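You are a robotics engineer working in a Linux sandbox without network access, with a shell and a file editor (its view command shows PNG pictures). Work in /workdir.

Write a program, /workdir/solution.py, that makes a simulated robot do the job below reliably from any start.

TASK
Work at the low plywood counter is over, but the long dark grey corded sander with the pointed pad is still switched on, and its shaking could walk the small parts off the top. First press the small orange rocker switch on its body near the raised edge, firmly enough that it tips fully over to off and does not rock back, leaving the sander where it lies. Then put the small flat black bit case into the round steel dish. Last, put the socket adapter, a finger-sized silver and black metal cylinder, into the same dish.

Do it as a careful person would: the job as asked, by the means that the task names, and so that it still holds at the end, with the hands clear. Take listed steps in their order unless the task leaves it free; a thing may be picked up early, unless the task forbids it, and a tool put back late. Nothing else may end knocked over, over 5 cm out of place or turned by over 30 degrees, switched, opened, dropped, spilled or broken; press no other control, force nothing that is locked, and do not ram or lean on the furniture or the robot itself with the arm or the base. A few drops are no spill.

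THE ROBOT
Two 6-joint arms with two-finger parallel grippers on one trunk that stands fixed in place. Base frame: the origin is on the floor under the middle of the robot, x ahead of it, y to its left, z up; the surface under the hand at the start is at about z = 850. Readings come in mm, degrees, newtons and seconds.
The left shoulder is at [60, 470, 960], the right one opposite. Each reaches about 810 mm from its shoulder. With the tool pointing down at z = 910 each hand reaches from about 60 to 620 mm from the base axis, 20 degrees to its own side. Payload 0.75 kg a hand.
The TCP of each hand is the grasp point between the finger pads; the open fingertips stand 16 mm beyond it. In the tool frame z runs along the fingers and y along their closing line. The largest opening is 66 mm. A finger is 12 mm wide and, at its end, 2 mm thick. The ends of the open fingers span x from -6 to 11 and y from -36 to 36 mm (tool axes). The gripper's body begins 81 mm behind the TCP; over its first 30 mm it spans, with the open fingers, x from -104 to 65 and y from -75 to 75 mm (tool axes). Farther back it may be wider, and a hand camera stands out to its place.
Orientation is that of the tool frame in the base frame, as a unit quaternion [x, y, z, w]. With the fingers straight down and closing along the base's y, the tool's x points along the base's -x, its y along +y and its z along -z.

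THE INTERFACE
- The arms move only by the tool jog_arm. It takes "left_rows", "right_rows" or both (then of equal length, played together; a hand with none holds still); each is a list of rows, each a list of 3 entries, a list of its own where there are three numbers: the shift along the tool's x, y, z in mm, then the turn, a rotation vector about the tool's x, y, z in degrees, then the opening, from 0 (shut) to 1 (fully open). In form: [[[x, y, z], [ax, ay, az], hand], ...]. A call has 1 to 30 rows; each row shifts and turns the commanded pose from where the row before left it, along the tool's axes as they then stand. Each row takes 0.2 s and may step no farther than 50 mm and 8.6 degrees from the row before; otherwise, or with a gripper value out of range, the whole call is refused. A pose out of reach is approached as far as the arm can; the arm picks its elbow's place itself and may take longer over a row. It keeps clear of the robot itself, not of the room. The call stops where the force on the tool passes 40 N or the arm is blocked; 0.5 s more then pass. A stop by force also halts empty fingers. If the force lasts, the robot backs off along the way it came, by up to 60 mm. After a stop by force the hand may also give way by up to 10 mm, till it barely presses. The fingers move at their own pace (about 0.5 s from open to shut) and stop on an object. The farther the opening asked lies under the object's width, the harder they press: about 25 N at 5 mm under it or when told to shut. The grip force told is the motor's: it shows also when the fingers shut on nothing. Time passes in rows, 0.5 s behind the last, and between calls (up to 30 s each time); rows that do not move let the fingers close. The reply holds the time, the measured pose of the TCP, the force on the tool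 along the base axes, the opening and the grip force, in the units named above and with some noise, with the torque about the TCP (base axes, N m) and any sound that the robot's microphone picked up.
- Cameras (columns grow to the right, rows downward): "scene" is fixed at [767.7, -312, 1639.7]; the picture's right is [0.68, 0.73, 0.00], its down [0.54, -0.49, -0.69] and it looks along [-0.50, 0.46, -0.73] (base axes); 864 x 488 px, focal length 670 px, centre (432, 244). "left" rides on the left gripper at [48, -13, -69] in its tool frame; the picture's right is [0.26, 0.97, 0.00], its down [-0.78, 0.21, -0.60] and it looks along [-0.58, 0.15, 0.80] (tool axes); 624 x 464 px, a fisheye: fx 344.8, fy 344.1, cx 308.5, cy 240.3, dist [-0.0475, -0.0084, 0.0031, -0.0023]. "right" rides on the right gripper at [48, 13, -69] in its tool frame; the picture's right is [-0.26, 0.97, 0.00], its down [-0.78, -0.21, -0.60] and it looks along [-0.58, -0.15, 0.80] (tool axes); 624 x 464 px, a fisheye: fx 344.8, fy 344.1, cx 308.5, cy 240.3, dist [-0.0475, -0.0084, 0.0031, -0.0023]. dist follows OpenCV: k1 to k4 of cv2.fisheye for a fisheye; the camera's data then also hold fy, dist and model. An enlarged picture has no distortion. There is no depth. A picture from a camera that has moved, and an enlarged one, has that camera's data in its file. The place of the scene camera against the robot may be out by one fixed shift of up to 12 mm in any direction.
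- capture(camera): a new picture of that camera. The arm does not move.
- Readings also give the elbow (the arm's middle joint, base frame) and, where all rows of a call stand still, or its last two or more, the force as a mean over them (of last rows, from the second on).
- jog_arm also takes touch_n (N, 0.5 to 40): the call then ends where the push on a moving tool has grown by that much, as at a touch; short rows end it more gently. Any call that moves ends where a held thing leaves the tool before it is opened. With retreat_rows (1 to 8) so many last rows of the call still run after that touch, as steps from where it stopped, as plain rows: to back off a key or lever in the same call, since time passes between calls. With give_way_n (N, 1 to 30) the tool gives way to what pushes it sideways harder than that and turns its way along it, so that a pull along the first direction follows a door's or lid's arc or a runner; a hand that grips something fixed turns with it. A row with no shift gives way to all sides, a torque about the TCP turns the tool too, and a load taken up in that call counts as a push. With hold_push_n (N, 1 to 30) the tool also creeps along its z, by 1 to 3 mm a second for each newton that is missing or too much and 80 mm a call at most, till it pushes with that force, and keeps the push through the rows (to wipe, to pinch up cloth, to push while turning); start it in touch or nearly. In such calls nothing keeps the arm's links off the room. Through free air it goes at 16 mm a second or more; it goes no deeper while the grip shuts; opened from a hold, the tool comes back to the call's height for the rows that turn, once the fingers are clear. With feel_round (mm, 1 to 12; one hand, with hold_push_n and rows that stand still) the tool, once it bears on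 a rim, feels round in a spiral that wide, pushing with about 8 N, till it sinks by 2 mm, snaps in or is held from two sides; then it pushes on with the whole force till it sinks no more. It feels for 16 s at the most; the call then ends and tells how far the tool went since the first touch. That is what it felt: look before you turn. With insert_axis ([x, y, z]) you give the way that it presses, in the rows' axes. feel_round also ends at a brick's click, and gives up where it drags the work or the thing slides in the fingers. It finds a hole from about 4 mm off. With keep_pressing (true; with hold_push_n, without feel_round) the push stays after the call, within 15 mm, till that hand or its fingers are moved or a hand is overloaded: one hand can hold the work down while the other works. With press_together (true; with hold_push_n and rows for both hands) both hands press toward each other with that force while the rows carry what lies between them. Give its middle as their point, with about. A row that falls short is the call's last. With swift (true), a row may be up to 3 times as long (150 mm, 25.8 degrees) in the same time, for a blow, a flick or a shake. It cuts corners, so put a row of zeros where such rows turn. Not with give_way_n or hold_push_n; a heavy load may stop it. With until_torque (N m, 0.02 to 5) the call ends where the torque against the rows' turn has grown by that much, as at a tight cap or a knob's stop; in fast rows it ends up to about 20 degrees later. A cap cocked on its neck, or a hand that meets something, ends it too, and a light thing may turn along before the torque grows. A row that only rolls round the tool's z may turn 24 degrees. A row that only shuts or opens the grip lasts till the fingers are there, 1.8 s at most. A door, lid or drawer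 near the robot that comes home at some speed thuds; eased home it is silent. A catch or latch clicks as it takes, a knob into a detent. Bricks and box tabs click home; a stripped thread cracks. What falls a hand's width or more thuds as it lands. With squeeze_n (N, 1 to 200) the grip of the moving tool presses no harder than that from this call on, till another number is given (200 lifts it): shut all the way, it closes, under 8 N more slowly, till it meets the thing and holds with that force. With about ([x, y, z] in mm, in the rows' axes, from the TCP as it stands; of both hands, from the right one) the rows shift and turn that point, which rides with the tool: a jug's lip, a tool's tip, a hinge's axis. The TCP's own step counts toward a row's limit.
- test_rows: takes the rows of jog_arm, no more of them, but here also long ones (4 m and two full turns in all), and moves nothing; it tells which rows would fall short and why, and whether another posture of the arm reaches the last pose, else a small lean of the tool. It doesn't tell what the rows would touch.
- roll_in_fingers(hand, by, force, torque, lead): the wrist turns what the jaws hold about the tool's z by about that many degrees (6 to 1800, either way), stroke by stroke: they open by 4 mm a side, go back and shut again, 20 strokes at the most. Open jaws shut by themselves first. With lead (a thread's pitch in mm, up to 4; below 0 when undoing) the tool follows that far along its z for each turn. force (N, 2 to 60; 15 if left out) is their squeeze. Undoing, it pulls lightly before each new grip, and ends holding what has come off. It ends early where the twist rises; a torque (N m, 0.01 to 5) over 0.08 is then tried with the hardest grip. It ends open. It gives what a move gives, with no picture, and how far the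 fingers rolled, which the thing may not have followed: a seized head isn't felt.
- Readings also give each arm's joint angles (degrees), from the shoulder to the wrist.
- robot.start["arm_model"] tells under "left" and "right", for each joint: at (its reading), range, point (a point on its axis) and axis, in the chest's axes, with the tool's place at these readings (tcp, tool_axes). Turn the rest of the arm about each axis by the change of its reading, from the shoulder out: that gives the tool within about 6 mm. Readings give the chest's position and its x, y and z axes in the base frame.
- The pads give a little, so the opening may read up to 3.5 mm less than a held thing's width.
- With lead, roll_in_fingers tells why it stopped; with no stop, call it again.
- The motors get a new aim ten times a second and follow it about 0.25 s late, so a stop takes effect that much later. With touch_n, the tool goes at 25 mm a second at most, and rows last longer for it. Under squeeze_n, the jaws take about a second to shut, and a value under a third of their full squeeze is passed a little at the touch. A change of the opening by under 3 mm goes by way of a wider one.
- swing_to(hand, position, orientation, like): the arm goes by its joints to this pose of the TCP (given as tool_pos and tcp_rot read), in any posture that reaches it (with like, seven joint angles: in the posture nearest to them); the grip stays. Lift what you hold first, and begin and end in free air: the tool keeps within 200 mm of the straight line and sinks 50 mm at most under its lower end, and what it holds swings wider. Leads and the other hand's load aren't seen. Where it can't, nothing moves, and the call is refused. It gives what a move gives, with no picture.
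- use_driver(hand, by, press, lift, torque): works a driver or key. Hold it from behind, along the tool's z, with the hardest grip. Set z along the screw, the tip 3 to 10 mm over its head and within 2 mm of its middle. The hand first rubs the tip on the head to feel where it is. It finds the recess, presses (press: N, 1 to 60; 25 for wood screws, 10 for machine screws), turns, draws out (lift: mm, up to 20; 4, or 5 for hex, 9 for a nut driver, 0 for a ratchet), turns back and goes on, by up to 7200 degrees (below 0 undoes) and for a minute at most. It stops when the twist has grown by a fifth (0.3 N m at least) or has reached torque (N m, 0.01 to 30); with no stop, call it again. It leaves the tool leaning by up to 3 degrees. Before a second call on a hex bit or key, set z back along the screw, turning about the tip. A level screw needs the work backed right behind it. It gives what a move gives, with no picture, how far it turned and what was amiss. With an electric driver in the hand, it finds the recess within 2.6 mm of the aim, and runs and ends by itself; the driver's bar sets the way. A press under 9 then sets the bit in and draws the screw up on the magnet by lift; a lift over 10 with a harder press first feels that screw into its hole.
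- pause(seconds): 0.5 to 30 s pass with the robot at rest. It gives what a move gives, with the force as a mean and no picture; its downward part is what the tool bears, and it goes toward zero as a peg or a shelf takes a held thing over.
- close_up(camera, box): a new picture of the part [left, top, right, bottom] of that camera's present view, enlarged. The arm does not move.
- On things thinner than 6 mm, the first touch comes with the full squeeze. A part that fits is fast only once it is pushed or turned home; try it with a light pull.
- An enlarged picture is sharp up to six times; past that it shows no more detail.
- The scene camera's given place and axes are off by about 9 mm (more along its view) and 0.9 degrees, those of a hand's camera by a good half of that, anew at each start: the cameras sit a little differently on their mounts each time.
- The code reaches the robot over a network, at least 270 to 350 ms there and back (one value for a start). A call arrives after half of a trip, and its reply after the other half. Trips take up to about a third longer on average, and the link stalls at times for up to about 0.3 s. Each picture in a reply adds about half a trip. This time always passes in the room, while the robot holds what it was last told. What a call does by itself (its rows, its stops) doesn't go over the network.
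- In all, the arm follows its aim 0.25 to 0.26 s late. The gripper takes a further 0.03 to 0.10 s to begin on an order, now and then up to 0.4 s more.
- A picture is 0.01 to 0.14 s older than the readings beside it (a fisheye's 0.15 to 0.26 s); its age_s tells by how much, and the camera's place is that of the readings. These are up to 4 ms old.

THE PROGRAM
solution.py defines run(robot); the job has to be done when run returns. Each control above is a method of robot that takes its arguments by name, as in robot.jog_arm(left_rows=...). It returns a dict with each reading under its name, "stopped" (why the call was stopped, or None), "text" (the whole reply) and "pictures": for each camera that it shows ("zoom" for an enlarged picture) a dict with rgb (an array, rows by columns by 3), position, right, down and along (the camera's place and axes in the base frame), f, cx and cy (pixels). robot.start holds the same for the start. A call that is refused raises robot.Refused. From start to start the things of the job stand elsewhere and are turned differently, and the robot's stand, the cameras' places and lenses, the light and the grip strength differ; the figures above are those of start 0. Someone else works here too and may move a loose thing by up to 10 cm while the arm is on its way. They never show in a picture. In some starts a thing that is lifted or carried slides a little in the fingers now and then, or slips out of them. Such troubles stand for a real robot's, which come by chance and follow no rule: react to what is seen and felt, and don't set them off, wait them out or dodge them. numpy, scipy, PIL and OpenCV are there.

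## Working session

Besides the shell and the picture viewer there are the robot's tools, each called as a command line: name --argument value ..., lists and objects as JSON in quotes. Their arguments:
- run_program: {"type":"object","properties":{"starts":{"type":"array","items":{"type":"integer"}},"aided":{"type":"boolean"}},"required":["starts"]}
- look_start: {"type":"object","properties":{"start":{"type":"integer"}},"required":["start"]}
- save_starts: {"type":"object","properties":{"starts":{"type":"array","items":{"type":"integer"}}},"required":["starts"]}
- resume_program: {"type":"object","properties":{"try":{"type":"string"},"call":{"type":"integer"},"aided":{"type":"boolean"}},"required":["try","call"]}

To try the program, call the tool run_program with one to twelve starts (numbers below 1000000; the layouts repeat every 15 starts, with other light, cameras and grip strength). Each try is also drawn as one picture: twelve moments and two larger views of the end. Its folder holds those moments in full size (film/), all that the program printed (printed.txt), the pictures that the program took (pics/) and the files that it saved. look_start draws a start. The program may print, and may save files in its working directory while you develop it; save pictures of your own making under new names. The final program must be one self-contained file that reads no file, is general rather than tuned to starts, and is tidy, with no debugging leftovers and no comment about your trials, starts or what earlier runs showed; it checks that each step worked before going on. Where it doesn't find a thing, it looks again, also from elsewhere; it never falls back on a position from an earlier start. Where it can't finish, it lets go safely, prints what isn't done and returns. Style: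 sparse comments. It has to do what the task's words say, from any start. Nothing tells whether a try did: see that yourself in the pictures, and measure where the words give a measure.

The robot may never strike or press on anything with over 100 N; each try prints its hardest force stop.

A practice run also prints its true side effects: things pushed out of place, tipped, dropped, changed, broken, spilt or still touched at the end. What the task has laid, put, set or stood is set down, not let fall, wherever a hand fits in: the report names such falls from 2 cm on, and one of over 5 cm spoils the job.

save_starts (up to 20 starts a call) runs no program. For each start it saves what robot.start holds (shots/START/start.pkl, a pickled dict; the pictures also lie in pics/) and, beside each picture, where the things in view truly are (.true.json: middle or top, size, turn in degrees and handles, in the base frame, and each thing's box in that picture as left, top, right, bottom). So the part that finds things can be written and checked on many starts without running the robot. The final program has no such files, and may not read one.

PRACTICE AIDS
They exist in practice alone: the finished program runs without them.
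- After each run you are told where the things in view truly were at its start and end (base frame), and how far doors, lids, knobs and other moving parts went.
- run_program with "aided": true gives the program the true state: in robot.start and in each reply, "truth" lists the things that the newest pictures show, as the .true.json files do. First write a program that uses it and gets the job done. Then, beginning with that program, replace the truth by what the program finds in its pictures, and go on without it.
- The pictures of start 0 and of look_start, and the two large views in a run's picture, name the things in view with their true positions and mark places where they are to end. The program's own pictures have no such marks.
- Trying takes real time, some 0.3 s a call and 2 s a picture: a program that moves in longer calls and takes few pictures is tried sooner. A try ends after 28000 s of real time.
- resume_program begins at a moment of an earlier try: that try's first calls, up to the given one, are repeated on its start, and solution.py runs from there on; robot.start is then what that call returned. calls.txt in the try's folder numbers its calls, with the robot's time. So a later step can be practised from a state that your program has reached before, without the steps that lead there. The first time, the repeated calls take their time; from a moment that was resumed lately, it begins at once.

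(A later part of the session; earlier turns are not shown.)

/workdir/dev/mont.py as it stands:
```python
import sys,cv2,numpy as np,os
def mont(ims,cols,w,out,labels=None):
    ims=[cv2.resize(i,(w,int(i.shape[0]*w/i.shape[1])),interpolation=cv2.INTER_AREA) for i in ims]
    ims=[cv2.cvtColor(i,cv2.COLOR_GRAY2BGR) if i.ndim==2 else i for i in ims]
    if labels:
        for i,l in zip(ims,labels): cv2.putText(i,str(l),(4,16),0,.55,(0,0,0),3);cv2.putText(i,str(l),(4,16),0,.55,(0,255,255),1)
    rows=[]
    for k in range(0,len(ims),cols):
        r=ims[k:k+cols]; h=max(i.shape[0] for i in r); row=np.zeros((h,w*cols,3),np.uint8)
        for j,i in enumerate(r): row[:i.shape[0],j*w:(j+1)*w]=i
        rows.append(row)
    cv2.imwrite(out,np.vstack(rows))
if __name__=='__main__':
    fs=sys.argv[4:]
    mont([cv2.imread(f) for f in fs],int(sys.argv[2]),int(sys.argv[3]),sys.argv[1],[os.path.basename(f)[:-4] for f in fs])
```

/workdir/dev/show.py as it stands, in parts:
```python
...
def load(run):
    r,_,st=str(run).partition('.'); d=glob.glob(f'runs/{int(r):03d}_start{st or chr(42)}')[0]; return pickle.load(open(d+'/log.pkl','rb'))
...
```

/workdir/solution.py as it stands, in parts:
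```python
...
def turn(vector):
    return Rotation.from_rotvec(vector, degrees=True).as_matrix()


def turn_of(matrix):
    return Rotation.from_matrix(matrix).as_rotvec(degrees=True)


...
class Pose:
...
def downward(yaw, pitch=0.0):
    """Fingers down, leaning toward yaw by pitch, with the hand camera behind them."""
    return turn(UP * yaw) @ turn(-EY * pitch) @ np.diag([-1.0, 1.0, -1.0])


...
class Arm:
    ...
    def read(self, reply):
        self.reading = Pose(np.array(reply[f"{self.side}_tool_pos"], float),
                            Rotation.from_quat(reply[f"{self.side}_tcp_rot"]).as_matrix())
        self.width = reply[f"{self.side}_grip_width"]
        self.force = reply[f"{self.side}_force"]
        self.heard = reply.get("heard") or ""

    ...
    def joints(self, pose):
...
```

```bash
cd /workdir && ls runs; ls runs/010_start13; wc -l runs/010_start13/trace.txt; cut -c1-150 runs/010_start13/trace.txt | sed -n '45,260p'
```

```text
002_start0
003_start0
006_start0
007_start0
007_start11
007_start8
008_start0
008_start11
008_start7
008_start8
009_start7
010_start11
010_start13
010_start2
010_start8
calls.txt
film
film.png
log.pkl
pics
printed.txt
solution.py
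trace.txt
264 runs/010_start13/trace.txt
31 # tilt right [ 0.8 -0.9  0. ] [276.7 160.2 878.6]
31 # mount right [-5.   0.5 -5.7] 0.58
31 # inside bit case False [ 15. -20.   1.] 84.0 0.19
31 # inside socket adapter False [48.  4.  4.] -92.0 0.15
32 r tip [ 320.8 -193.6  959.3] e [-2.4 -2.6 -3.3] lead [-0.7  0.4] F [ 7. 12.  3.] w 65.9 
33 # mount right [-3.9 -0.1 -5.3] 0.87
33 # sight bit case [ 386.2 -147.1  855.2] 33.29 1.0 1.0 [-0.4  0.3  0. ]
33 # hold right 30.0 90.0
34 r tip [ 354.4 -167.9  891. ] e [ 0.4 -0.8  4. ] lead [ 1.1 -0.5] F [-9. -9.  2.] w 65.9 
35 r tip [ 354.4 -167.9  891. ] e [ 0.6 -0.3 -0.4] lead [ 1.  -0.4] F [-10.  -9.   0.] w 65.9 
36 # mount right [-4.6  0.6 -4.9] 0.94
36 # sight bit case [ 386.5 -148.2  856.5] 33.46 1.0 1.0 [-0.8  0.3  0. ]
36 # tilt right [ 0.2 -1.1 -0.4] [ 387.2 -148.8  856.7]
37 r tip [ 378.4 -154.6  874.9] e [-0.9  0.9 -0.9] lead [ 1.  -0.7] F [-10.  -9.   2.] w 65.9 
38 # mount right [-4.6 -0.1 -4.9] 0.97
38 # sight bit case [ 386.1 -149.1  857.1] 33.13 0.99 1.0 [-0.5  0.7  0. ]
40 r tip [ 386.1 -149.1  873. ] e [-0.3 -0.4  0.3] lead [ 0.9 -0.6] F [ -9. -11.   0.] w 65.9 
41 r tip [ 386.1 -149.1  866.9] e [-0.3 -0.7 -0.3] lead [1.  0.2] F [3. 3. 7.] w 65.9 
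42 r tip [ 386.1 -149.1  860.3] e [-0.4 -0.6 -0.5] lead [1.1 0.2] F [3. 3. 6.] w 65.9 
43 r tip [ 386.1 -149.1  854. ] e [-0.3 -0.7 -1. ] lead [1.1 0.1] F [4. 3. 6.] w 65.9 
45    TRUE bit case [383.0, -147.0, 873.0] -148.0 0
45 r tip [ 384.9 -148.4  866.7] e [-0.8 -0.8  1.5] lead [-1.  -0.6] F [ -1.  -2. -11.] w 39.0 
46    TRUE bit case [384.0, -147.0, 874.0] -148.0 0
46 # held [-0.  -0.1 11.7] [ 1.1  0.4 12.7] 1.0 0.72 [-0.3  0.7  0. ]
47    TRUE bit case [377.0, -147.0, 858.0] -140.0 0
47    EVENT None stopped in row 4 (right hand): the held thing left the tool; the commanded pose is now the measured one
47 r tip [ 384.1 -149.2  916.1] e [-1.5  0.6  3.4] lead [0. 0.] F [-0. -0. -2.] w 0.0 ['stopped in row 4 (right hand): the held thing left the tool; t
47 # SETBACK the right arm was stopped: stopped in row 4 (right hand): the held thing left the tool; the commanded pose is now the measured one
48 r tip [ 382.6 -148.5  959.3] e [-1.1  0.4  0. ] lead [-1.3 -0.5] F [-1. -0. -9.] w 0.0 
48 # costs [ inf 52.6]
49 r tip [ 296.4 -517.  1044. ] e [ 0.2  0.5 -4.3] lead [ 0.4 -1.2] F [-10.   3. -10.] w 65.9 
50 # relay [290.   0. 850.] 80.0 534.7
50 # relay costs [inf 0.2]
51 r tip [ 358.4 -164.4  988. ] e [-1.4  0.9  0.2] lead [ 0.6 -0.6] F [-12. -12.  -7.] w 65.9 
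52 # mount right [-4.3  0.7 -5.3] 0.97
52 # sight bit case [ 377.8 -147.8  856.4] 40.03 1.0 1.0 [ 0.2 -0.2  0. ]
52 # hold right 0.0 90.0
53 r tip [ 366.3 -157.4  906.4] e [-0.1  0.5  1. ] lead [0.7 0.3] F [2. 4. 6.] w 65.9 
54 # mount right [-3.9 -0.  -5.1] 1.0
54 # sight bit case [ 377.6 -148.3  857.2] 40.26 1.0 1.0 [-1.1  0.6  0. ]
54 # tilt right [ 0.  -0.8 -0.5] [ 377.5 -148.6  857.2]
55 r tip [ 377.5 -148.6  878.2] e [-0.4 -2.1 -1.7] lead [ 0.8 -0.9] F [-12. -12.   0.] w 65.9 
56 # mount right [-4.   0.4 -5. ] 1.0
56 # sight bit case [ 377.6 -148.5  857.3] 40.04 1.0 1.0 [-1.1  0.8  0. ]
58 r tip [ 377.6 -148.5  871.3] e [ 0.2 -1.9 -1.4] lead [ 0.8 -0.1] F [4. 4. 7.] w 65.9 
59 r tip [ 377.6 -148.5  864. ] e [ 0.5 -1.1 -1.1] lead [0.7 0.3] F [3. 2. 6.] w 65.9 
60 r tip [ 377.6 -148.5  857.6] e [-0.4  0.6 -0.1] lead [0.7 0.5] F [4. 2. 6.] w 65.9 
61 r tip [ 377.6 -148.5  852.3] e [ 0.7 -0.1 -0. ] lead [0.5 0.7] F [2. 3. 6.] w 65.9 
62    TRUE bit case [378.0, -147.0, 858.0] -140.0 0
63    TRUE bit case [378.0, -148.0, 870.0] -140.0 0
63 r tip [ 377.8 -149.4  865.5] e [ 0.3 -0.1 -2.4] lead [-1.8 -0.2] F [ -1.  -1. -10.] w 39.0 
64 # held [ 3.4 -0.4  9.8] [ 4.1  0.6 11. ] 1.0 0.79 [-0.8  0.7  0. ]
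65    TRUE bit case [378.0, -148.0, 895.0] -140.0 0
65 r tip [ 378.  -149.5  887.1] e [0.  0.  0.8] lead [-1.7 -0.4] F [ -2.  -3. -10.] w 39.0 
66    TRUE bit case [289.0, 0.0, 891.0] -64.0 1
66 r tip [289.8  -0.5 887.1] e [ 1.  -1.6 -2.1] lead [ 0.5 -0.9] F [-10. -24.  -3.] w 39.0 
67    TRUE bit case [289.0, 2.0, 882.0] -64.0 1
67 r tip [289.8  -0.5 878.5] e [ 0.1  0.3 -1.9] lead [0.2 0.5] F [1. 4. 5.] w 39.0 
68    TRUE bit case [289.0, 1.0, 874.0] -64.0 1
68 r tip [289.8  -0.5 870.3] e [ 0.4 -0.4 -2.1] lead [0.1 0.8] F [1. 2. 5.] w 39.0 
69    TRUE bit case [290.0, 2.0, 864.0] -65.0 1
69 r tip [289.8  -0.5 862.4] e [ 0.9  0.5 -3.7] lead [-0.2  1.4] F [2. 4. 6.] w 39.0 
70    TRUE bit case [289.0, 0.0, 858.0] -64.0 1
70 r tip [289.8  -0.5 852.2] e [-0.  -1.3 -0.1] lead [-0.8  1.1] F [ 9. 20.  7.] w 39.0 
71    TRUE bit case [289.0, 1.0, 858.0] -64.0 0
71 r tip [289.8  -0.5 845.6] e [ 0.4 -0.7  6.4] lead [1.4 0.8] F [ 1.  3. 18.] w 39.0 
71 # borne True [ 0.4 -0.7  0.9]
72    TRUE bit case [289.0, 2.0, 858.0] -64.0 0
73 r tip [290.3  -0.9 959. ] e [ -0.7   0.3 -10.4] lead [-1.6 -1.2] F [-2. -3. -8.] w 48.3 
73 # costs [ 0.  51.9]
74 r tip [ 296.4 -517.  1044. ] e [-0.9  1.2 -1.5] lead [ 0.5 -0.8] F [-10.   3. -10.] w 65.9 
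75 l tip [ 248.   201.2 1008.6] e [  2.1   2.2 -11.3] lead [-0.4 -1.7] F [-7. 12. -5.] w 65.9 
76 # mount left [ 0.8 -7.2  3. ] 0.6
76 # sight dish [278.8 162.6 869.1] -1.44 0.84 0.86 [-0.1  0.3  0. ]
76 # tilt left [-1.9 -0.9 -0.8] [278.1 162.4 869.1]
76 # mount left [ 0.8 -7.2  3. ] 0.6
76 # inside bit case False [26. 18.  1.] 100.0 0.21
76 # inside socket adapter False [-16. -43.   4.] 152.0 0.28
77 l tip [277.3  26.4 988.2] e [-2.4 -0.  -7.9] lead [-0.2 -2.1] F [-10.  22.  -8.] w 65.9 
78 # mount left [ 1.6 -6.2  4. ] 0.87
78 # sight bit case [292.    5.9 854.5] 112.98 1.0 1.0 [-2.1  0.1  0. ]
78 # hold left 0.0 -90.0
79 l tip [286.1  19.7 904.5] e [  1.    3.5 -14.2] lead [-0.8 -0.1] F [ 1. -5.  7.] w 65.9 
80 l tip [286.1  19.7 904.5] e [  0.3   2.5 -12.8] lead [-2.6 -0.7] F [-3.  7. -5.] w 65.9 
81 l tip [286.1  19.7 904.5] e [-0.3  1.1 -6.8] lead [-3.4 -0.8] F [ 4. -4. -6.] w 65.9 
82 l tip [286.1  19.7 904.5] e [2.6 0.1 1.8] lead [-3.  -1.2] F [  6. -10.  -2.] w 65.9 
83 # mount left [ 2.1 -6.4  3.8] 0.94
83 # sight bit case [292.3   5.  855.3] 112.72 0.97 1.0 [-1.2 -0.5  0. ]
83 # tilt left [-1.9 -1.6 -0.9] [292.6   4.3 855.4]
84 l tip [292.6   4.3 876.4] e [ -2.    2.9 -12.1] lead [-0.5 -1.7] F [-10.  22.  -1.] w 65.9 
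85 l tip [292.6   4.3 876.4] e [-1.2 -1.4 -7.7] lead [-2.5 -1.1] F [-6. 10. -6.] w 65.9 
86 l tip [292.6   4.3 876.4] e [  0.7   2.7 -10.1] lead [-3.3 -0.2] F [ 11. -26.  -0.] w 65.9 
87 l tip [292.6   4.3 876.4] e [ 0.4  2.8 -3.9] lead [-3.3 -1.1] F [ 0. -1. -9.] w 65.9 
88 # mount left [ 2.2 -6.4  2.7] 0.99
88 # sight bit case [292.9   4.9 855.4] 112.65 0.98 1.0 [ 0.9  0.3 -0. ]
90 l tip [292.9   4.9 869.4] e [-0.8  1.3 -1.3] lead [-0.8 -0.8] F [ 2. -6.  5.] w 65.9 
91 l tip [292.9   4.9 862.2] e [ -0.7   3.5 -12.7] lead [-0.5 -1.5] F [-10.  20.   3.] w 65.9 
92    TRUE bit case [291.0, 1.0, 858.0] -64.0 0
93    TRUE bit case [290.0, 3.0, 863.0] -65.0 1
93 l tip [292.7   7.2 863.7] e [-0.6  2.3 -8.8] lead [-2.2 -1.4] F [-5. 11. -6.] w 39.0 
94    TRUE bit case [291.0, 0.0, 867.0] -64.0 0
94 l tip [292.7   7.2 863.7] e [ 0.7 -0.9 -4.6] lead [-3.1 -0.6] F [-4.  8. -7.] w 39.0 
95    TRUE bit case [291.0, 0.0, 868.0] -64.0 0
95 # held [1.1 0.4 8.2] [-0.1 -0.7 10.1] 1.0 0.8 [-1.1 -0.2  0. ]
96    TRUE bit case [290.0, 2.0, 906.0] -64.0 1
96 l tip [293.3   6.4 904.3] e [-0.6  1.8 -6.3] lead [-3.3 -1.4] F [-1.  2. -9.] w 39.0 
97    TRUE bit case [291.0, 1.0, 912.0] -64.0 1
97 l tip [293.3   6.4 904.3] e [-0.1  0.6 -0.8] lead [-3.4 -1.5] F [  1.   2. -10.] w 39.0 
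98    TRUE bit case [260.0, 165.0, 914.0] -106.0 1
98 l tip [265.3 169.7 904.3] e [-0.6  2.2  1.3] lead [-2.6 -0.5] F [  9. -16.  -1.] w 39.0 
99    TRUE bit case [260.0, 166.0, 914.0] -106.0 1
99 # sight dish [281.9 161.1 868.7] -0.56 0.8 0.4 [ 1.5  0.7 -0. ]
100    TRUE bit case [264.0, 166.0, 896.0] -106.0 2
100 l tip [269.1 168.4 898.6] e [ -0.    3.5 -11. ] lead [-0.7 -1.3] F [-8. 12. -1.] w 39.0 
101    TRUE bit case [263.0, 165.0, 879.0] -105.0 2
101 l tip [269.1 168.4 881.3] e [-0.8  3.1 -9.9] lead [-0.7 -0.1] F [ 3. -2.  6.] w 39.0 
102    TRUE bit case [265.0, 164.0, 872.0] -106.0 0
102 l tip [269.1 168.4 866. ] e [ 0.8  2.4 -1.8] lead [0.3 0.3] F [ 0. -3. 22.] w 39.0 
103 l tip [269.1 168.4 859.4] e [1.  2.3 4.7] lead [1.1 0.5] F [ 1.  1. 40.] w 39.0 
103 # borne True [1.  2.3 2.2]
105 l tip [272.2 169.  959.1] e [ -3.    1.3 -11. ] lead [-2.3 -1.5] F [-1. -0. -9.] w 48.3 
106 l tip [252.7 201.7 998.7] e [-3.5  2.2 -4.1] lead [-2.3 -0.3] F [  8. -12.   2.] w 65.9 
107 # mount left [ 2.5 -6.1  3.5] 0.69
107 # sight dish [278.8 160.  869.7] -1.56 0.83 0.84 [ 0.1  0.4 -0. ]
107 # tilt left [-2.2 -1.3 -0.9] [277.8 160.4 869.4]
107 # inside bit case True [-11.   7.   1.] 72.0 0.65
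107 # inside socket adapter False [-50. -19.   4.] 112.0 0.15
107 # costs [76.6 62. ]
108 l tip [ 296.4  517.  1044. ] e [-2.1  0.  -3.7] lead [ 0.5 -1.2] F [-10.  -2.  -8.] w 65.9 
109 # relay [290.   0. 850.] 80.0 534.7
109 # relay costs [76.5  0. ]
110 r tip [ 309.1 -190.8  991. ] e [-0.5  0.3  0.3] lead [ 0.8 -0.8] F [ -9. -11.  -8.] w 65.9 
111 # mount right [-5.1  0.1 -5.8] 0.77
111 # sight socket adapter [ 298.5 -166.6  860.8] -98.02 0.65 1.0 [ 3.4 -0.5  0. ]
111 # hold right 0.0 -90.0
112 r tip [ 296.5 -181.5  910.8] e [ 0.9 -1.1 -0.5] lead [0.9 0.2] F [2. 2. 7.] w 65.9 
113 # sight socket adapter [ 297.8 -167.4  863.5] -98.52 0.8 1.0 [ 4.5  0.2 -0. ]
113 # tilt right [ 0.3 -0.1 -0.3] [ 297.  -167.8  863.5]
114 r tip [ 297.  -167.8  887.5] e [-2.5 -0.2 -1.1] lead [ 0.9 -0.4] F [-4. -7.  3.] w 65.9 
115 # sight socket adapter [ 298.2 -165.2  857.1] -98.05 0.76 1.0 [-1.4  1.6  0. ]
117 r tip [ 299.3 -157.3  875.6] e [ 0.5 -1.6 -0.8] lead [ 1.  -0.7] F [ -8. -12.   1.] w 48.0 
118 r tip [ 299.3 -157.3  868.8] e [ 1.  -1.2 -1.8] lead [0.7 0.4] F [3. 3. 6.] w 48.0 
119 r tip [ 299.3 -157.3  861.5] e [ 0.6 -0.3 -0.6] lead [0.6 0.4] F [4. 3. 7.] w 48.0 
120 r tip [ 299.3 -157.3  855.8] e [ 0.4  0.8 -0.1] lead [0.5 0.6] F [1. 3. 7.] w 48.0 
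121 r tip [ 299.3 -157.3  850.6] e [ 0.8 -1.4  0.6] lead [0.8 0.2] F [ 4.  8. 11.] w 48.0 
122    TRUE socket adapter [296.0, -165.0, 862.0] -98.0 1
123    TRUE socket adapter [298.0, -167.0, 877.0] -98.0 3
123 r tip [ 298.  -158.4  864.9] e [ 1.5 -1.2 -0.2] lead [-1.3 -0.5] F [ -2.  -1. -10.] w 18.9 
124 # held [12.4  0.2  2.4] [10.4  1.1 10.1] 0.89 0.62 [ 1.2 -0.   0. ]
125    TRUE socket adapter [290.0, 0.0, 865.0] -65.0 3
125 r tip [286.5   8.  857.5] e [ 1.  -2.1 -3.6] lead [ 0.6 -1.4] F [-10. -22.  -2.] w 18.9 
126    TRUE socket adapter [290.0, 2.0, 869.0] -65.0 3
126 r tip [286.5   8.  857.5] e [ 0.4  0.3 -0.5] lead [ 0.3 -0.9] F [-10. -22.  -3.] w 18.9 
127    TRUE socket adapter [288.0, 3.0, 863.0] -65.0 3
127 r tip [286.5   8.  850.6] e [-0.6  1.   1.1] lead [0.3 0.9] F [ 8. 17. 14.] w 18.9 
128    TRUE socket adapter [288.0, 3.0, 863.0] -65.0 4
128 r tip [286.5   8.  845. ] e [-0.6  1.   6.7] lead [1.2 0.9] F [ 4. 10. 20.] w 18.9 
128 # borne True [-0.6  1.   8.2]
129    TRUE socket adapter [286.0, 2.0, 860.0] -65.0 22
130 r tip [286.2   9.1 959. ] e [ 1.  -0.4 -6.9] lead [-1. -1.] F [-5. -9. -8.] w 27.8 
130 # costs [ 0.2 58.3]
131 r tip [ 296.4 -517.  1044. ] e [ 0.8  2.5 -4. ] lead [ 0.2 -1.1] F [-9.  3. -9.] w 65.9 
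132 l tip [249.  201.3 999.4] e [ 2.8  2.1 -8.9] lead [-0.5 -1.2] F [-6. 12. -4.] w 65.9 
133 # sight dish [278.8 159.8 868.3] -1.74 0.79 0.88 [ 1.3  0.  -0. ]
133 # tilt left [-1.4 -0.2 -0.9] [278.8 163.  867.4]
133 # inside bit case True [-12.   7.   1.] 72.0 0.63
133 # inside socket adapter False [-50. -20.   4.] 112.0 0.15
134 l tip [276.2  27.9 995.3] e [ 0.1 -0.6 -9.6] lead [-0.3 -1.6] F [-10.  21.  -8.] w 65.9 
135 # sight socket adapter [289.6   6.7 850.3] -67.4 0.88 1.0 [ 2.4 -0.4  0. ]
135 # hold left 0.0 90.0
136 l tip [283.8  20.5 900.3] e [  0.8   4.4 -14. ] lead [-0.5 -0.7] F [ 1. -3.  6.] w 65.9 
137 l tip [283.8  20.5 900.3] e [  0.3   3.4 -11.7] lead [-2.3 -1.2] F [-3.  9. -6.] w 65.9 
138 l tip [283.8  20.5 900.3] e [-0.3  1.8 -7.4] lead [-3.1 -1.4] F [-1. -1. -8.] w 65.9 
139 l tip [283.8  20.5 900.3] e [ 0.7 -1.3  0.9] lead [-3.  -1.2] F [ 0.  2. -9.] w 65.9 
140 # sight socket adapter [289.4   6.2 854.2] -67.48 0.87 1.0 [ 1.5  0.1 -0. ]
140 # tilt left [-1.6 -0.8 -0.9] [289.5   5.6 854.3]
141 l tip [289.5   5.6 878.3] e [ -0.1   4.6 -10.2] lead [ 0.  -2.4] F [-9. 20. -1.] w 65.9 
142 l tip [289.5   5.6 878.3] e [ 0.8 -0.6 -4.2] lead [-1.9 -2.1] F [-4. 10. -6.] w 65.9 
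143 l tip [289.5   5.6 878.3] e [-1.3  2.2 -6.7] lead [-2.4 -0.7] F [  7. -19.  -1.] w 65.9 
144 l tip [289.5   5.6 878.3] e [-0.9  3.4 -6.9] lead [-3. -1.] F [ 3. -6. -4.] w 65.9 
145 # sight socket adapter [289.7   5.8 856.1] -67.56 0.97 1.0 [ 1.2  0.2 -0. ]
147 l tip [286.6  13.2 874.6] e [-1.5  2.9 -8.4] lead [-3. -1.] F [  9. -20.  -2.] w 48.0 
148 l tip [286.6  13.2 874.6] e [-0.6  3.1 -4. ] lead [-3.1 -1.6] F [-1.  2. -9.] w 48.0 
149 l tip [286.6  13.2 874.6] e [0.9 0.9 0.7] lead [-3.  -1.6] F [-0. -0. -9.] w 48.0 
150 l tip [286.6  13.2 868.9] e [ -1.3   3.7 -11.1] lead [-0.4 -1. ] F [ 1. -2.  6.] w 48.0 
151 l tip [286.6  13.2 853.7] e [ 0.4  0.7 -4.1] lead [-0.3 -0.4] F [-8. 16. 15.] w 48.0 
152    TRUE socket adapter [288.0, 2.0, 860.0] -65.0 24
153    TRUE socket adapter [287.0, 5.0, 862.0] -65.0 24
153 l tip [289.1  11.  863.4] e [ -1.6   3.2 -12.2] lead [-2.2 -1.4] F [-5. 12. -6.] w 19.5 
154    TRUE socket adapter [288.0, 3.0, 868.0] -65.0 24
154 l tip [289.1  11.  863.4] e [ 0.   1.3 -6.4] lead [-3.1 -1.1] F [  4. -10.  -4.] w 19.5 
155    TRUE socket adapter [288.0, 4.0, 867.0] -65.0 24
155 l tip [289.1  11.  863.4] e [-0.4  2.6 -6.9] lead [-3.5 -0.2] F [ 12. -22.  -3.] w 19.5 
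156    TRUE socket adapter [287.0, 4.0, 872.0] -64.0 23
156 l tip [289.1  11.  863.4] e [-1.5  1.8 -2.8] lead [-3.5 -1. ] F [ -1.   2. -10.] w 19.5 
157 # held [-3.8  0.9  7.7] [-5.  -0.7  9.4] 0.87 0.78 [-0.7 -0.4  0. ]
158    TRUE socket adapter [287.0, 4.0, 916.0] -65.0 23
158 l tip [287.4  12.9 905.2] e [-0.2  0.8  0.6] lead [-3.2 -1.4] F [-2.  1. -9.] w 19.5 
159    TRUE socket adapter [305.0, 153.0, 917.0] -105.0 25
159 l tip [309.7 160.9 905.2] e [0.  2.  0.7] lead [-2.6 -0.4] F [ 10. -15.  -1.] w 19.5 
160 # sight dish [280.7 163.7 869.4] -0.94 0.59 0.34 [-0.4  0.4  0. ]
161    TRUE socket adapter [306.0, 154.0, 899.0] -105.0 23
161 l tip [311.5 161.6 899.3] e [ -0.1   1.9 -10.5] lead [-0.8 -0.8] F [-10.  12.  -1.] w 19.5 
162    TRUE socket adapter [305.0, 154.0, 887.0] -105.0 22
162 l tip [311.5 161.6 882.9] e [-1.4  2.4 -3.1] lead [-0.9 -0.2] F [ 4. -5.  4.] w 19.5 
163    TRUE socket adapter [306.0, 157.0, 874.0] -105.0 22
163 l tip [311.5 161.6 873.1] e [-0.8  5.8 -6.3] lead [ 0.2 -0.6] F [-2.  2. 10.] w 19.5 
164    TRUE socket adapter [309.0, 153.0, 874.0] -105.0 22
164 l tip [311.5 161.6 860. ] e [2.  1.3 6. ] lead [ 1.2 -0.1] F [-7. 10. 22.] w 19.5 
164 # borne True [2.  1.3 0.9]
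165    TRUE socket adapter [309.0, 152.0, 874.0] -105.0 22
165    TRUE steel parts dish [277.0, 157.0, 871.0] 152.0 0
166    TRUE bit case [264.0, 164.0, 872.0] -105.0 0
166 l tip [314.5 162.  959. ] e [ -2.3   0.5 -13.3] lead [-2.6 -1.3] F [ 0.  0. -8.] w 28.5 
167 l tip [251.4 204.3 999.4] e [-3.1  1.4 -1.5] lead [-2.5 -0.1] F [  9. -12.   4.] w 65.9 
168 # sight dish [278.7 162.  867.3] -0.9 0.81 0.87 [ 0.2 -0.2  0. ]
```

```bash
cd /workdir && cut -c1-150 runs/010_start13/trace.txt | sed -n '1,44p'; python3 - <<'E'
import json,glob
for s in (0,1,5):
    f=glob.glob(f'shots/{s}/pics/*scene*.true.json')[0]
    d=json.load(open(f))
    L=d if isinstance(d,list) else d.get('things') or d
    for t in L: print(s,{k:t[k] for k in t if k in('name','centre','top','size','yaw')})
E
```

```text
0 # spot sander [502.4 265.2 883.5] -89.28 0.69
0 # spot bit case [ 396.9 -143.7  858. ] 33.24 1.0
0 # spot dish [285.  155.4 871. ] -1.77 0.58
0 # spot dish [181.  477.2 871. ] -0.16 0.17
0 # spot dish [480.5 342.1 871. ] 1.36 0.11
0 # spot dish [539.8 223.  871. ] 0.93 0.07
0 # spot socket adapter [ 313.2 -161.1  861. ] -97.96 0.65
1 r tip [ 296.4 -517.  1044. ] e [-0.3  0.4 -2. ] lead [ 0.3 -0.7] F [-10.   2.  -6.] w 65.9 
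2 l tip [ 472.5  264.8 1013.5] e [-0.2  1.7 -4.7] lead [-0.1 -0.5] F [-18.   9.  -8.] w 65.9 
3 # mount left [ 1.1 -7.   3.8] 0.71
3 # sight sander [500.8 269.6 881. ] -92.12 0.85 0.81 [-0.6  0.6  0. ]
4 # rocker 41.0 [522.7 276.3 889.9] 1.0
5 l tip [ 507.3  276.9 1007.4] e [ 0.6  1.9 -8.6] lead [-2.3  0.3] F [ 19. -10.   4.] w 65.9 
6 l tip [ 507.3  276.9 1007.4] e [ 0.7  0.4 -1.3] lead [-2.4 -0.6] F [-2. -0. -9.] w 65.9 
7 # rocker 41.0 [521.8 277.  889.4] 1.0
8 l tip [533.7 276.6 940.5] e [-1.9  0.4 -6.2] lead [0.1 0. ] F [ 3. -2.  7.] w 0.0 
9 l tip [533.7 276.6 940.5] e [-0.4 -0.3 -4.3] lead [-1.8 -0.5] F [-5.  1. -8.] w 0.0 
10 l tip [533.7 276.6 940.5] e [ 2.   1.6 -2.8] lead [-2.2 -0.4] F [ 2. -0. -6.] w 0.0 
11 # rocker 41.0 [521.7 274.3 890.8] 1.0
11 # tilt left [-1.6 -1.  -0.8] [522.  272.4 890.9]
12 l tip [533.8 272.  924. ] e [-1.2  4.1 -6.7] lead [ 0.3 -0.6] F [ 4. -2.  6.] w 0.0 
13 l tip [533.8 272.  924. ] e [-2.8  1.  -6.6] lead [-1.6 -1.3] F [-5.  3. -8.] w 0.0 
14 l tip [533.8 272.  924. ] e [-0.6 -1.5 -0.5] lead [-1.8 -0.9] F [-6.  2. -7.] w 0.0 
15 # rocker 41.0 [522.3 272.3 891.6] 1.0
16 l tip [531.8 272.  914.2] e [-0.4  4.5 -2.9] lead [-2.  0.] F [17. -9.  1.] w 0.0 
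17 l tip [531.8 272.  914.2] e [ 0.1  1.8 -2.1] lead [-2.  -0.9] F [-4.  3. -7.] w 0.0 
18 l tip [531.8 272.  914.2] e [-1.2 -1.1 -0.2] lead [-2.  -0.8] F [-4.  2. -8.] w 0.0 
19 l tip [534.2 271.9 907.7] e [ 2.1  0.9 -1.5] lead [ 0.3 -0.2] F [ 4. -2.  7.] w 0.0 
20    EVENT click None
20 l tip [536.2 271.8 906. ] e [-1.4  0.4 -7.1] lead [-0. -1.] F [-13.   6.  -1.] w 0.0 
21 l tip [537.9 271.7 904.1] e [-1.4  1.1 -2.8] lead [-1.4 -0.8] F [-9.  4. -6.] w 0.0 
22 l tip [539.4 271.7 902. ] e [1.8 3.3 1.8] lead [-0.9 -0.8] F [-6.  4. -2.] w 0.0 
23 l tip [540.6 271.6 899.6] e [0.9 2.  0.3] lead [ 0.5 -0.8] F [-19.   9.   3.] w 0.0 
24 l tip [533.8 272.  924. ] e [-1.1 -1.3 -9. ] lead [-2.3 -0.7] F [-1.  2. -9.] w 0.0 
25 l tip [533.8 272.  924. ] e [-0.3 -1.3  0.3] lead [-2.4 -0. ] F [14. -7. -2.] w 0.0 
26 # rocker 41.0 [525.4 272.2 884.3] 0.98
26 # rocker 11.0 [522.4 272.3 891. ] 0.99
27 l tip [533.5 270.7 958.6] e [-2.4  1.7 -1.8] lead [-2.  -1.6] F [-1. -1. -9.] w 0.0 
28 l tip [ 296.4  517.  1044. ] e [-3.4 -1.4  3.6] lead [-0.8  0.1] F [12.  1.  4.] w 65.9 
29 # spot dish [285.  155.4 871. ] -1.47 0.57
29 # costs [ inf 47.1]
30 r tip [258.   80.1 985. ] e [-5.5  2.9  2.3] lead [-0.5  1.8] F [ -9. -30. -10.] w 65.9 
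31 # mount right [-5.   0.5 -5.7] 0.58
31 # sight dish [277.7 157.7 877.3] -1.17 0.87 0.87 [ 1.1  0.5 -0. ]
0 {'name': 'detail sander switch', 'centre': [531.0, 220.0, 899.0]}
0 {'name': 'bit case', 'centre': [383.0, -48.0, 858.0], 'size': [90.0, 40.0, 16.0], 'yaw': 164.0}
0 {'name': 'steel parts dish', 'centre': [344.0, 142.0, 871.0], 'size': [150.0, 146.0, 42.0], 'yaw': 107.0}
0 {'name': 'socket adapter', 'centre': [214.0, -97.0, 861.0], 'size': [75.0, 22.0, 22.0], 'yaw': -98.0}
0 {'name': 'detail sander', 'centre': [500.0, 215.0, 883.0], 'size': [300.0, 70.0, 67.0], 'yaw': -90.0}
0 {'name': 'laser measure power button', 'centre': [570.0, -266.0, 884.0]}
0 {'name': 'laser measure measure button', 'centre': [570.0, -290.0, 884.0]}
0 {'name': 'digital level', 'centre': [495.0, -354.0, 875.0], 'size': [240.0, 32.0, 50.0], 'yaw': -90.0}
0 {'name': 'laser measure', 'centre': [570.0, -304.0, 864.0], 'size': [120.0, 48.0, 28.0], 'yaw': -90.0}
1 {'name': 'detail sander switch', 'centre': [530.0, 220.0, 899.0]}
1 {'name': 'bit case', 'centre': [438.0, -104.0, 858.0], 'size': [90.0, 40.0, 16.0], 'yaw': 165.0}
1 {'name': 'steel parts dish', 'centre': [275.0, 150.0, 871.0], 'size': [150.0, 146.0, 42.0], 'yaw': 172.0}
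1 {'name': 'socket adapter', 'centre': [285.0, -63.0, 861.0], 'size': [75.0, 22.0, 22.0], 'yaw': -90.0}
1 {'name': 'detail sander', 'centre': [500.0, 215.0, 883.0], 'size': [300.0, 70.0, 67.0], 'yaw': -90.0}
1 {'name': 'digital level power button', 'centre': [495.0, -275.0, 906.0]}
1 {'name': 'laser measure power button', 'centre': [570.0, -264.0, 884.0]}
1 {'name': 'digital level', 'centre': [495.0, -352.0, 875.0], 'size': [240.0, 32.0, 50.0], 'yaw': -90.0}
1 {'name': 'laser measure measure button', 'centre': [570.0, -288.0, 884.0]}
1 {'name': 'laser measure', 'centre': [570.0, -302.0, 864.0], 'size': [120.0, 48.0, 28.0], 'yaw': -90.0}
5 {'name': 'detail sander switch', 'centre': [531.0, 170.0, 899.0]}
5 {'name': 'bit case', 'centre': [440.0, -68.0, 858.0], 'size': [90.0, 40.0, 16.0], 'yaw': 24.0}
5 {'name': 'steel parts dish', 'centre': [276.0, 43.0, 871.0], 'size': [150.0, 146.0, 42.0], 'yaw': -56.0}
5 {'name': 'socket adapter', 'centre': [219.0, -298.0, 861.0], 'size': [75.0, 22.0, 22.0], 'yaw': -118.0}
5 {'name': 'detail sander', 'centre': [500.0, 165.0, 883.0], 'size': [300.0, 70.0, 67.0], 'yaw': -90.0}
5 {'name': 'digital level power button', 'centre': [495.0, -441.0, 906.0]}
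```

```bash
cd /workdir && python3 - <<'E'
import glob,cv2,numpy as np
ims=[]
for s in range(15):
    f=[x for x in glob.glob(f'shots/{s}/pics/*scene*.png')][0]
    im=cv2.imread(f)[60:460,130:730]; im=cv2.resize(im,(450,300),interpolation=cv2.INTER_AREA)
    cv2.putText(im,str(s),(5,25),0,0.9,(0,0,255),2); ims.append(im)
ims.append(ims[0]*0)
cv2.imwrite('dev/v.png',np.vstack([np.hstack(ims[i:i+4]) for i in range(0,16,4)]))
E
```

```text
(no output)
```

View /workdir/dev/v.png

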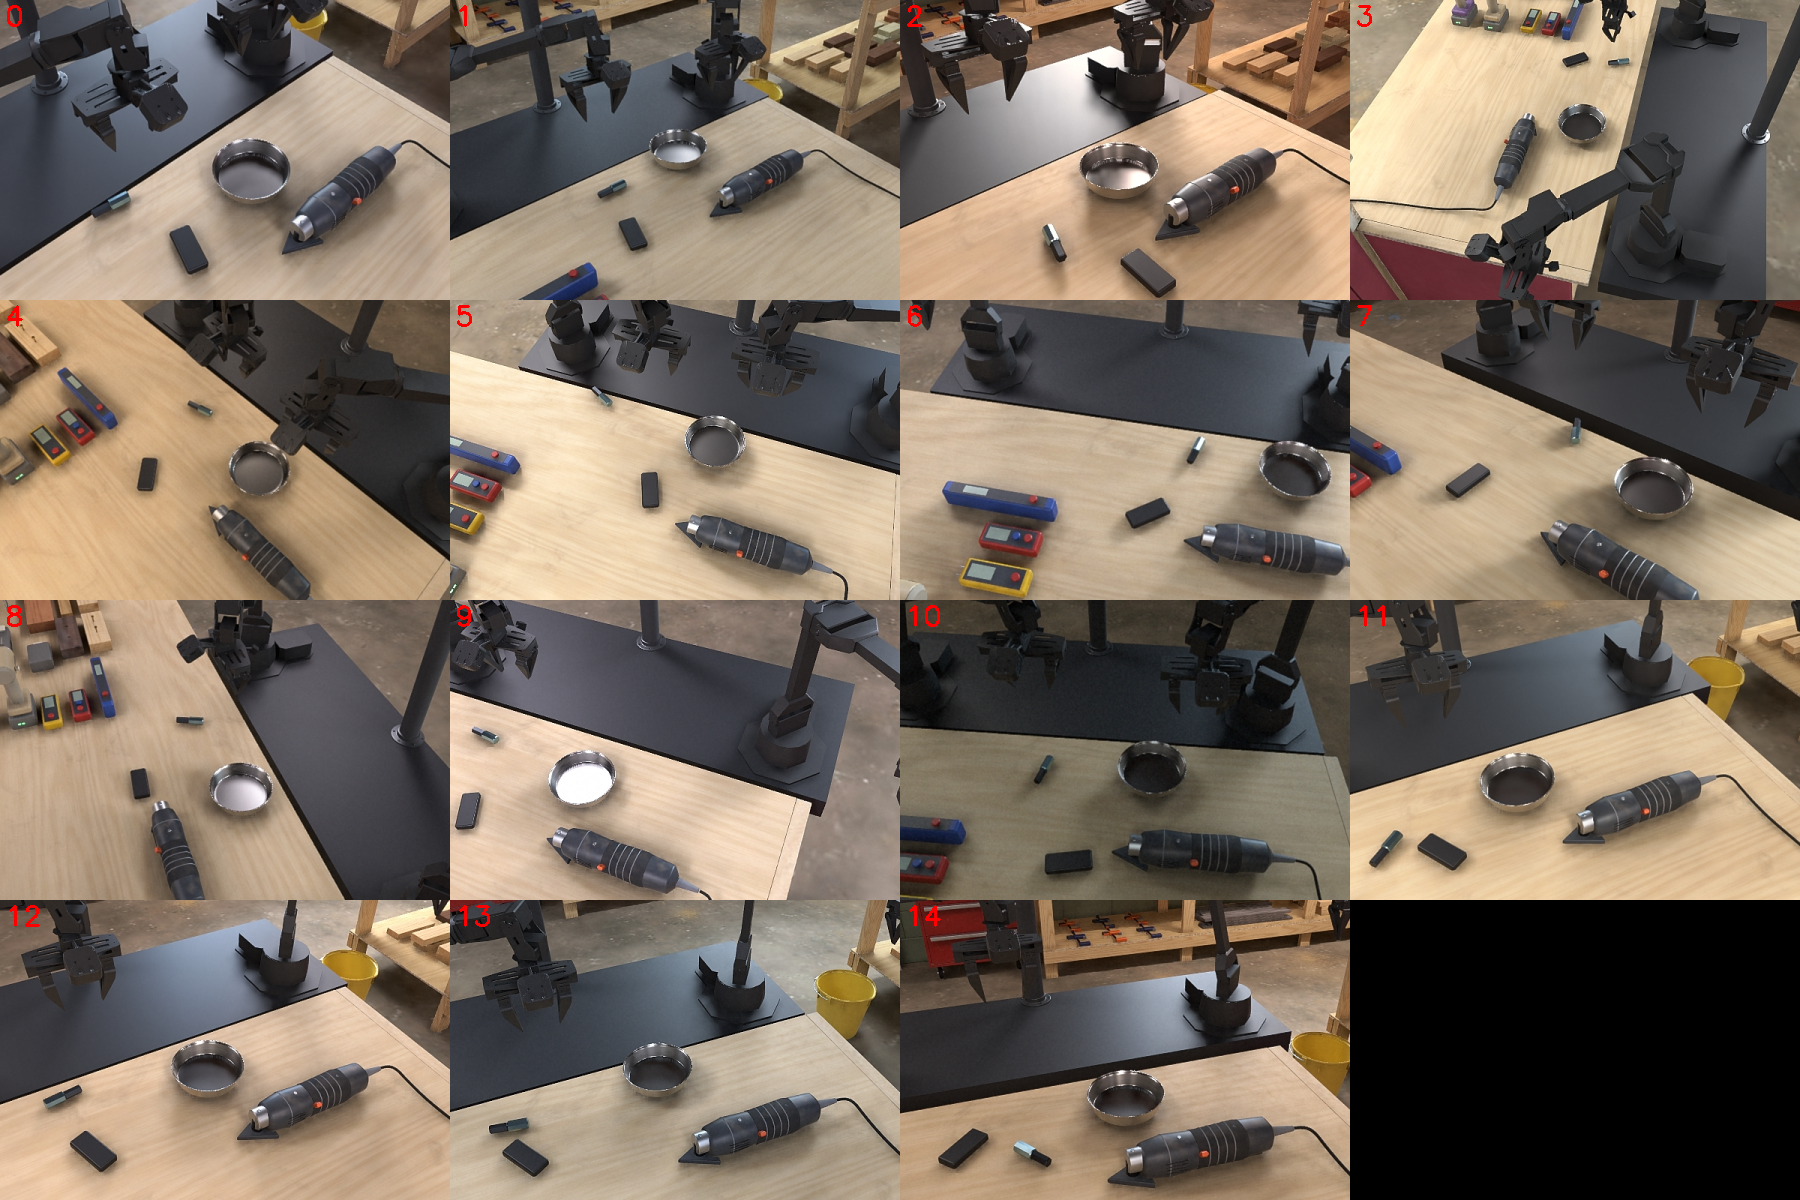

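```bash
cd /workdir && cat dev/show.py; cat > dev/band.py <<'E'
import sys,glob,pickle,numpy as np
sys.path.insert(0,'.')
import solution as S
from solution import *
np.set_printoptions(precision=2,suppress=True,linewidth=200)
class R: pass
for d in sorted(glob.glob('runs/0*')):
    try: log=pickle.load(open(d+'/log.pkl','rb'))
    except Exception as e: continue
    if isinstance(log,tuple): log=log[0]
    for side in('left','right'):
        r=R(); r.start=log[0][2]; a=Arm(r,side); aim=a.reading; q0=a.joints(a.reading)
        rec=[]
        for n,k,o in log[1:]:
            if n!='jog_arm' or side+'_rows' not in k: continue
            qs=[a.joints(aim)]
            for sh,tu,_ in k[side+'_rows']:
                aim=aim@Pose(np.array(sh,float),turn(np.array(tu,float))); qs.append(a.joints(aim))
            a.read(o); q=a.joints(a.reading)
            dq=np.diff(qs,axis=0); mono=(dq.min(0)>-0.02)|(dq.max(0)<0.02)
            if o['stopped']: aim=a.reading; rec.append(None)
            elif abs(o[side+'_force'][2])>12: rec.append(None)
            elif np.abs(dq).max()>1e-6: rec.append((q-q0,qs[-1]-q,mono))
            q0=q
        out=[]
        for j in range(6):
            b=[abs(y[1][j]-x[1][j]) for x,y in zip(rec,rec[1:]) if x and y and x[2][j] and y[2][j] and x[0][j]*y[0][j]<0 and min(abs(x[0][j]),abs(y[0][j]))>0.25 and abs(y[0][j])<12]
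            out.append('%d:%s'%(len(b),np.percentile(b,[15,50,85]) if b else ''))
        print(d[5:],side[0],*out[:3],'|',*out[3:], turn_of(a.first_reading.rot@downward(0).T).round(1))
E
python3 dev/band.py
```

```text
import sys; sys.path[:0]=['dev','src']
import pickle,glob,numpy as np,cv2
from mont import mont
S={'note':lambda *a,**k:None,'__name__':'__main__'}; exec(''.join(open(f).read() for f in sorted(glob.glob('src/*.py'))),S); globals().update({k:v for k,v in S.items() if k!='__name__'})
np.set_printoptions(precision=1,suppress=True,linewidth=200)
def load(run):
    r,_,st=str(run).partition('.'); d=glob.glob(f'runs/{int(r):03d}_start{st or chr(42)}')[0]; return pickle.load(open(d+'/log.pkl','rb'))
def view(n):
    v=View(n['pic']); v.eye,v.axes=n['eye'],n['axes']; v.hidden=np.unpackbits(n['hidden']).reshape(v.hidden.shape).astype(np.float32); return v
def draw(v,parts,im=None,col=(0,255,0)):
    if im is None: im=v.rgb[...,::-1].copy(); im[v.hidden>0,0]=120
    if parts:
        d=norm(np.vstack(parts).mean(0)-v.eye)/v.f
        for u in v.project(outline(parts,v.eye,7*d)[0]):
            if abs(u).max()<5000: cv2.circle(im,tuple((u*8).round().astype(int)),9,col,-1,cv2.LINE_AA,3)
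    return im
if __name__=='__main__':
    ims=[];lab=[]
    for run in sys.argv[1].split(','):
        for n in load(run)[1]:
            l=f"{run}:{n['i']} "+' '.join(x if isinstance(x,str) else f'{x:.2f}' for x in n['a'])
            if len(sys.argv)<3 or any(k in l for k in sys.argv[2:]): ims.append(draw(view(n),n['parts'])); lab.append(l)
    c=min(5,int(np.ceil(len(ims)**.5))); mont(ims,c,min(624,1900//c),'dev/v.png',lab); print(len(ims))Traceback (most recent call last):
  File "/workdir/dev/band.py", line 12, in <module>
    r=R(); r.start=log[0][2]; a=Arm(r,side); aim=a.reading; q0=a.joints(a.reading)
                   ~~~~~~^^^
IndexError: tuple index out of range
```

```bash
cd /workdir && sed -i "s#runs/0\*#runs/0[01][06789]*#; s#    for side in('left','right'):#    if len(log[0])<3: continue\n    for side in('left','right'):#" dev/band.py && python3 dev/band.py
```

```text
006_start0 l 0: 1:[2.68 2.68 2.68] 3:[0.87 0.88 1.1 ] | 8:[0.13 0.29 0.39] 8:[0.02 0.1  0.38] 2:[0.1  0.12 0.13] [ 0.5  0.3 -0.1]
006_start0 r 0: 0: 0: | 0: 0: 0: [-0.7  0.3  0.1]
007_start0 l 0: 1:[2.12 2.12 2.12] 5:[0.62 0.87 1.44] | 7:[0.11 0.17 0.42] 12:[0.04 0.28 0.49] 11:[0.13 0.4  0.49] [ 0.5  0.3 -0.1]
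007_start0 r 0: 0: 0: | 0: 0: 0: [-0.7  0.3  0.1]
007_start11 l 1:[0.42 0.42 0.42] 3:[2.11 2.62 2.81] 0: | 5:[0.12 0.14 0.15] 2:[0.28 0.34 0.39] 3:[0.19 0.4  1.  ] [-1.4  1.6  0. ]
007_start11 r 0: 0: 4:[0.86 1.05 1.31] | 5:[0.05 0.05 0.2 ] 2:[0.19 0.2  0.21] 1:[0.18 0.18 0.18] [-0.5  0.5  0.1]
007_start8 l 0: 4:[2.01 2.53 2.82] 2:[0.44 0.44 0.44] | 3:[0.14 0.17 0.21] 6:[0.1  0.2  0.52] 3:[0.14 0.15 0.49] [-1.5  1.5  0. ]
007_start8 r 0: 0: 0: | 0: 0: 0: [-0.7  0.2  0.1]
008_start0 l 0: 0: 0: | 0: 0: 0: [ 0.5  0.3 -0.1]
008_start0 r 0: 0: 0: | 0: 0: 0: [-0.7  0.3  0.1]
008_start11 l 0: 0: 0: | 0: 0: 0: [-1.4  1.6  0. ]
008_start11 r 0: 0: 0: | 0: 0: 0: [-0.5  0.5  0.1]
008_start7 l 0: 0: 0: | 0: 0: 0: [0.5 0.5 0. ]
008_start7 r 0: 0: 0: | 0: 0: 0: [-0.6  0.3  0. ]
008_start8 l 0: 0: 0: | 0: 0: 0: [-1.5  1.5  0. ]
008_start8 r 0: 0: 0: | 0: 0: 0: [-0.7  0.2  0.1]
009_start7 l 1:[0.3 0.3 0.3] 4:[1.85 2.18 2.43] 16:[0.24 0.7  1.04] | 13:[0.05 0.11 0.28] 14:[0.09 0.35 0.63] 9:[0.03 0.13 0.36] [0.5 0.5 0. ]
009_start7 r 2:[0.39 0.48 0.57] 0: 4:[0.63 0.67 0.78] | 3:[0.09 0.21 0.27] 1:[0.7 0.7 0.7] 4:[0.45 0.61 0.76] [-0.6  0.3  0. ]
010_start11 l 0: 3:[2.72 2.79 3.  ] 4:[0.34 0.56 0.73] | 8:[0.11 0.2  0.31] 3:[0.15 0.26 0.67] 6:[0.03 0.09 0.53] [-1.4  1.6  0. ]
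010_start11 r 1:[0.45 0.45 0.45] 4:[1.89 2.13 2.34] 7:[0.74 0.78 0.87] | 9:[0.02 0.08 0.23] 3:[0.14 0.44 0.52] 10:[0.03 0.14 0.47] [-0.5  0.5  0.1]
010_start13 l 3:[0.11 0.19 0.21] 6:[1.86 2.43 2.9 ] 16:[0.56 0.92 1.23] | 19:[0.08 0.28 0.5 ] 18:[0.09 0.3  0.4 ] 14:[0.13 0.4  0.69] [-1.7  1.3  0.1]
010_start13 r 1:[0.07 0.07 0.07] 2:[2.09 2.18 2.27] 9:[0.72 0.92 1.19] | 8:[0.2  0.33 0.46] 6:[0.19 0.24 0.58] 9:[0.11 0.3  0.62] [-0.6  0.3  0. ]
010_start2 l 5:[0.27 0.39 0.42] 3:[1.82 2.   2.06] 13:[0.51 0.88 1.16] | 8:[0.06 0.11 0.52] 13:[0.22 0.48 0.7 ] 10:[0.21 0.36 0.49] [ 0.3  0.6 -0.1]
010_start2 r 0: 0: 0: | 0: 0: 0: [-0.6  0.5  0.1]
010_start8 l 1:[0.04 0.04 0.04] 4:[2.19 2.65 3.32] 5:[0.25 0.47 0.78] | 6:[0.08 0.2  0.39] 6:[0.13 0.21 0.44] 5:[0.13 0.18 0.34] [-1.5  1.5  0. ]
010_start8 r 1:[0.43 0.43 0.43] 2:[2.13 2.18 2.23] 3:[0.54 0.72 0.92] | 13:[0.07 0.19 0.56] 4:[0.22 0.43 0.89] 10:[0.07 0.23 0.61] [-0.7  0.2  0.1]
```

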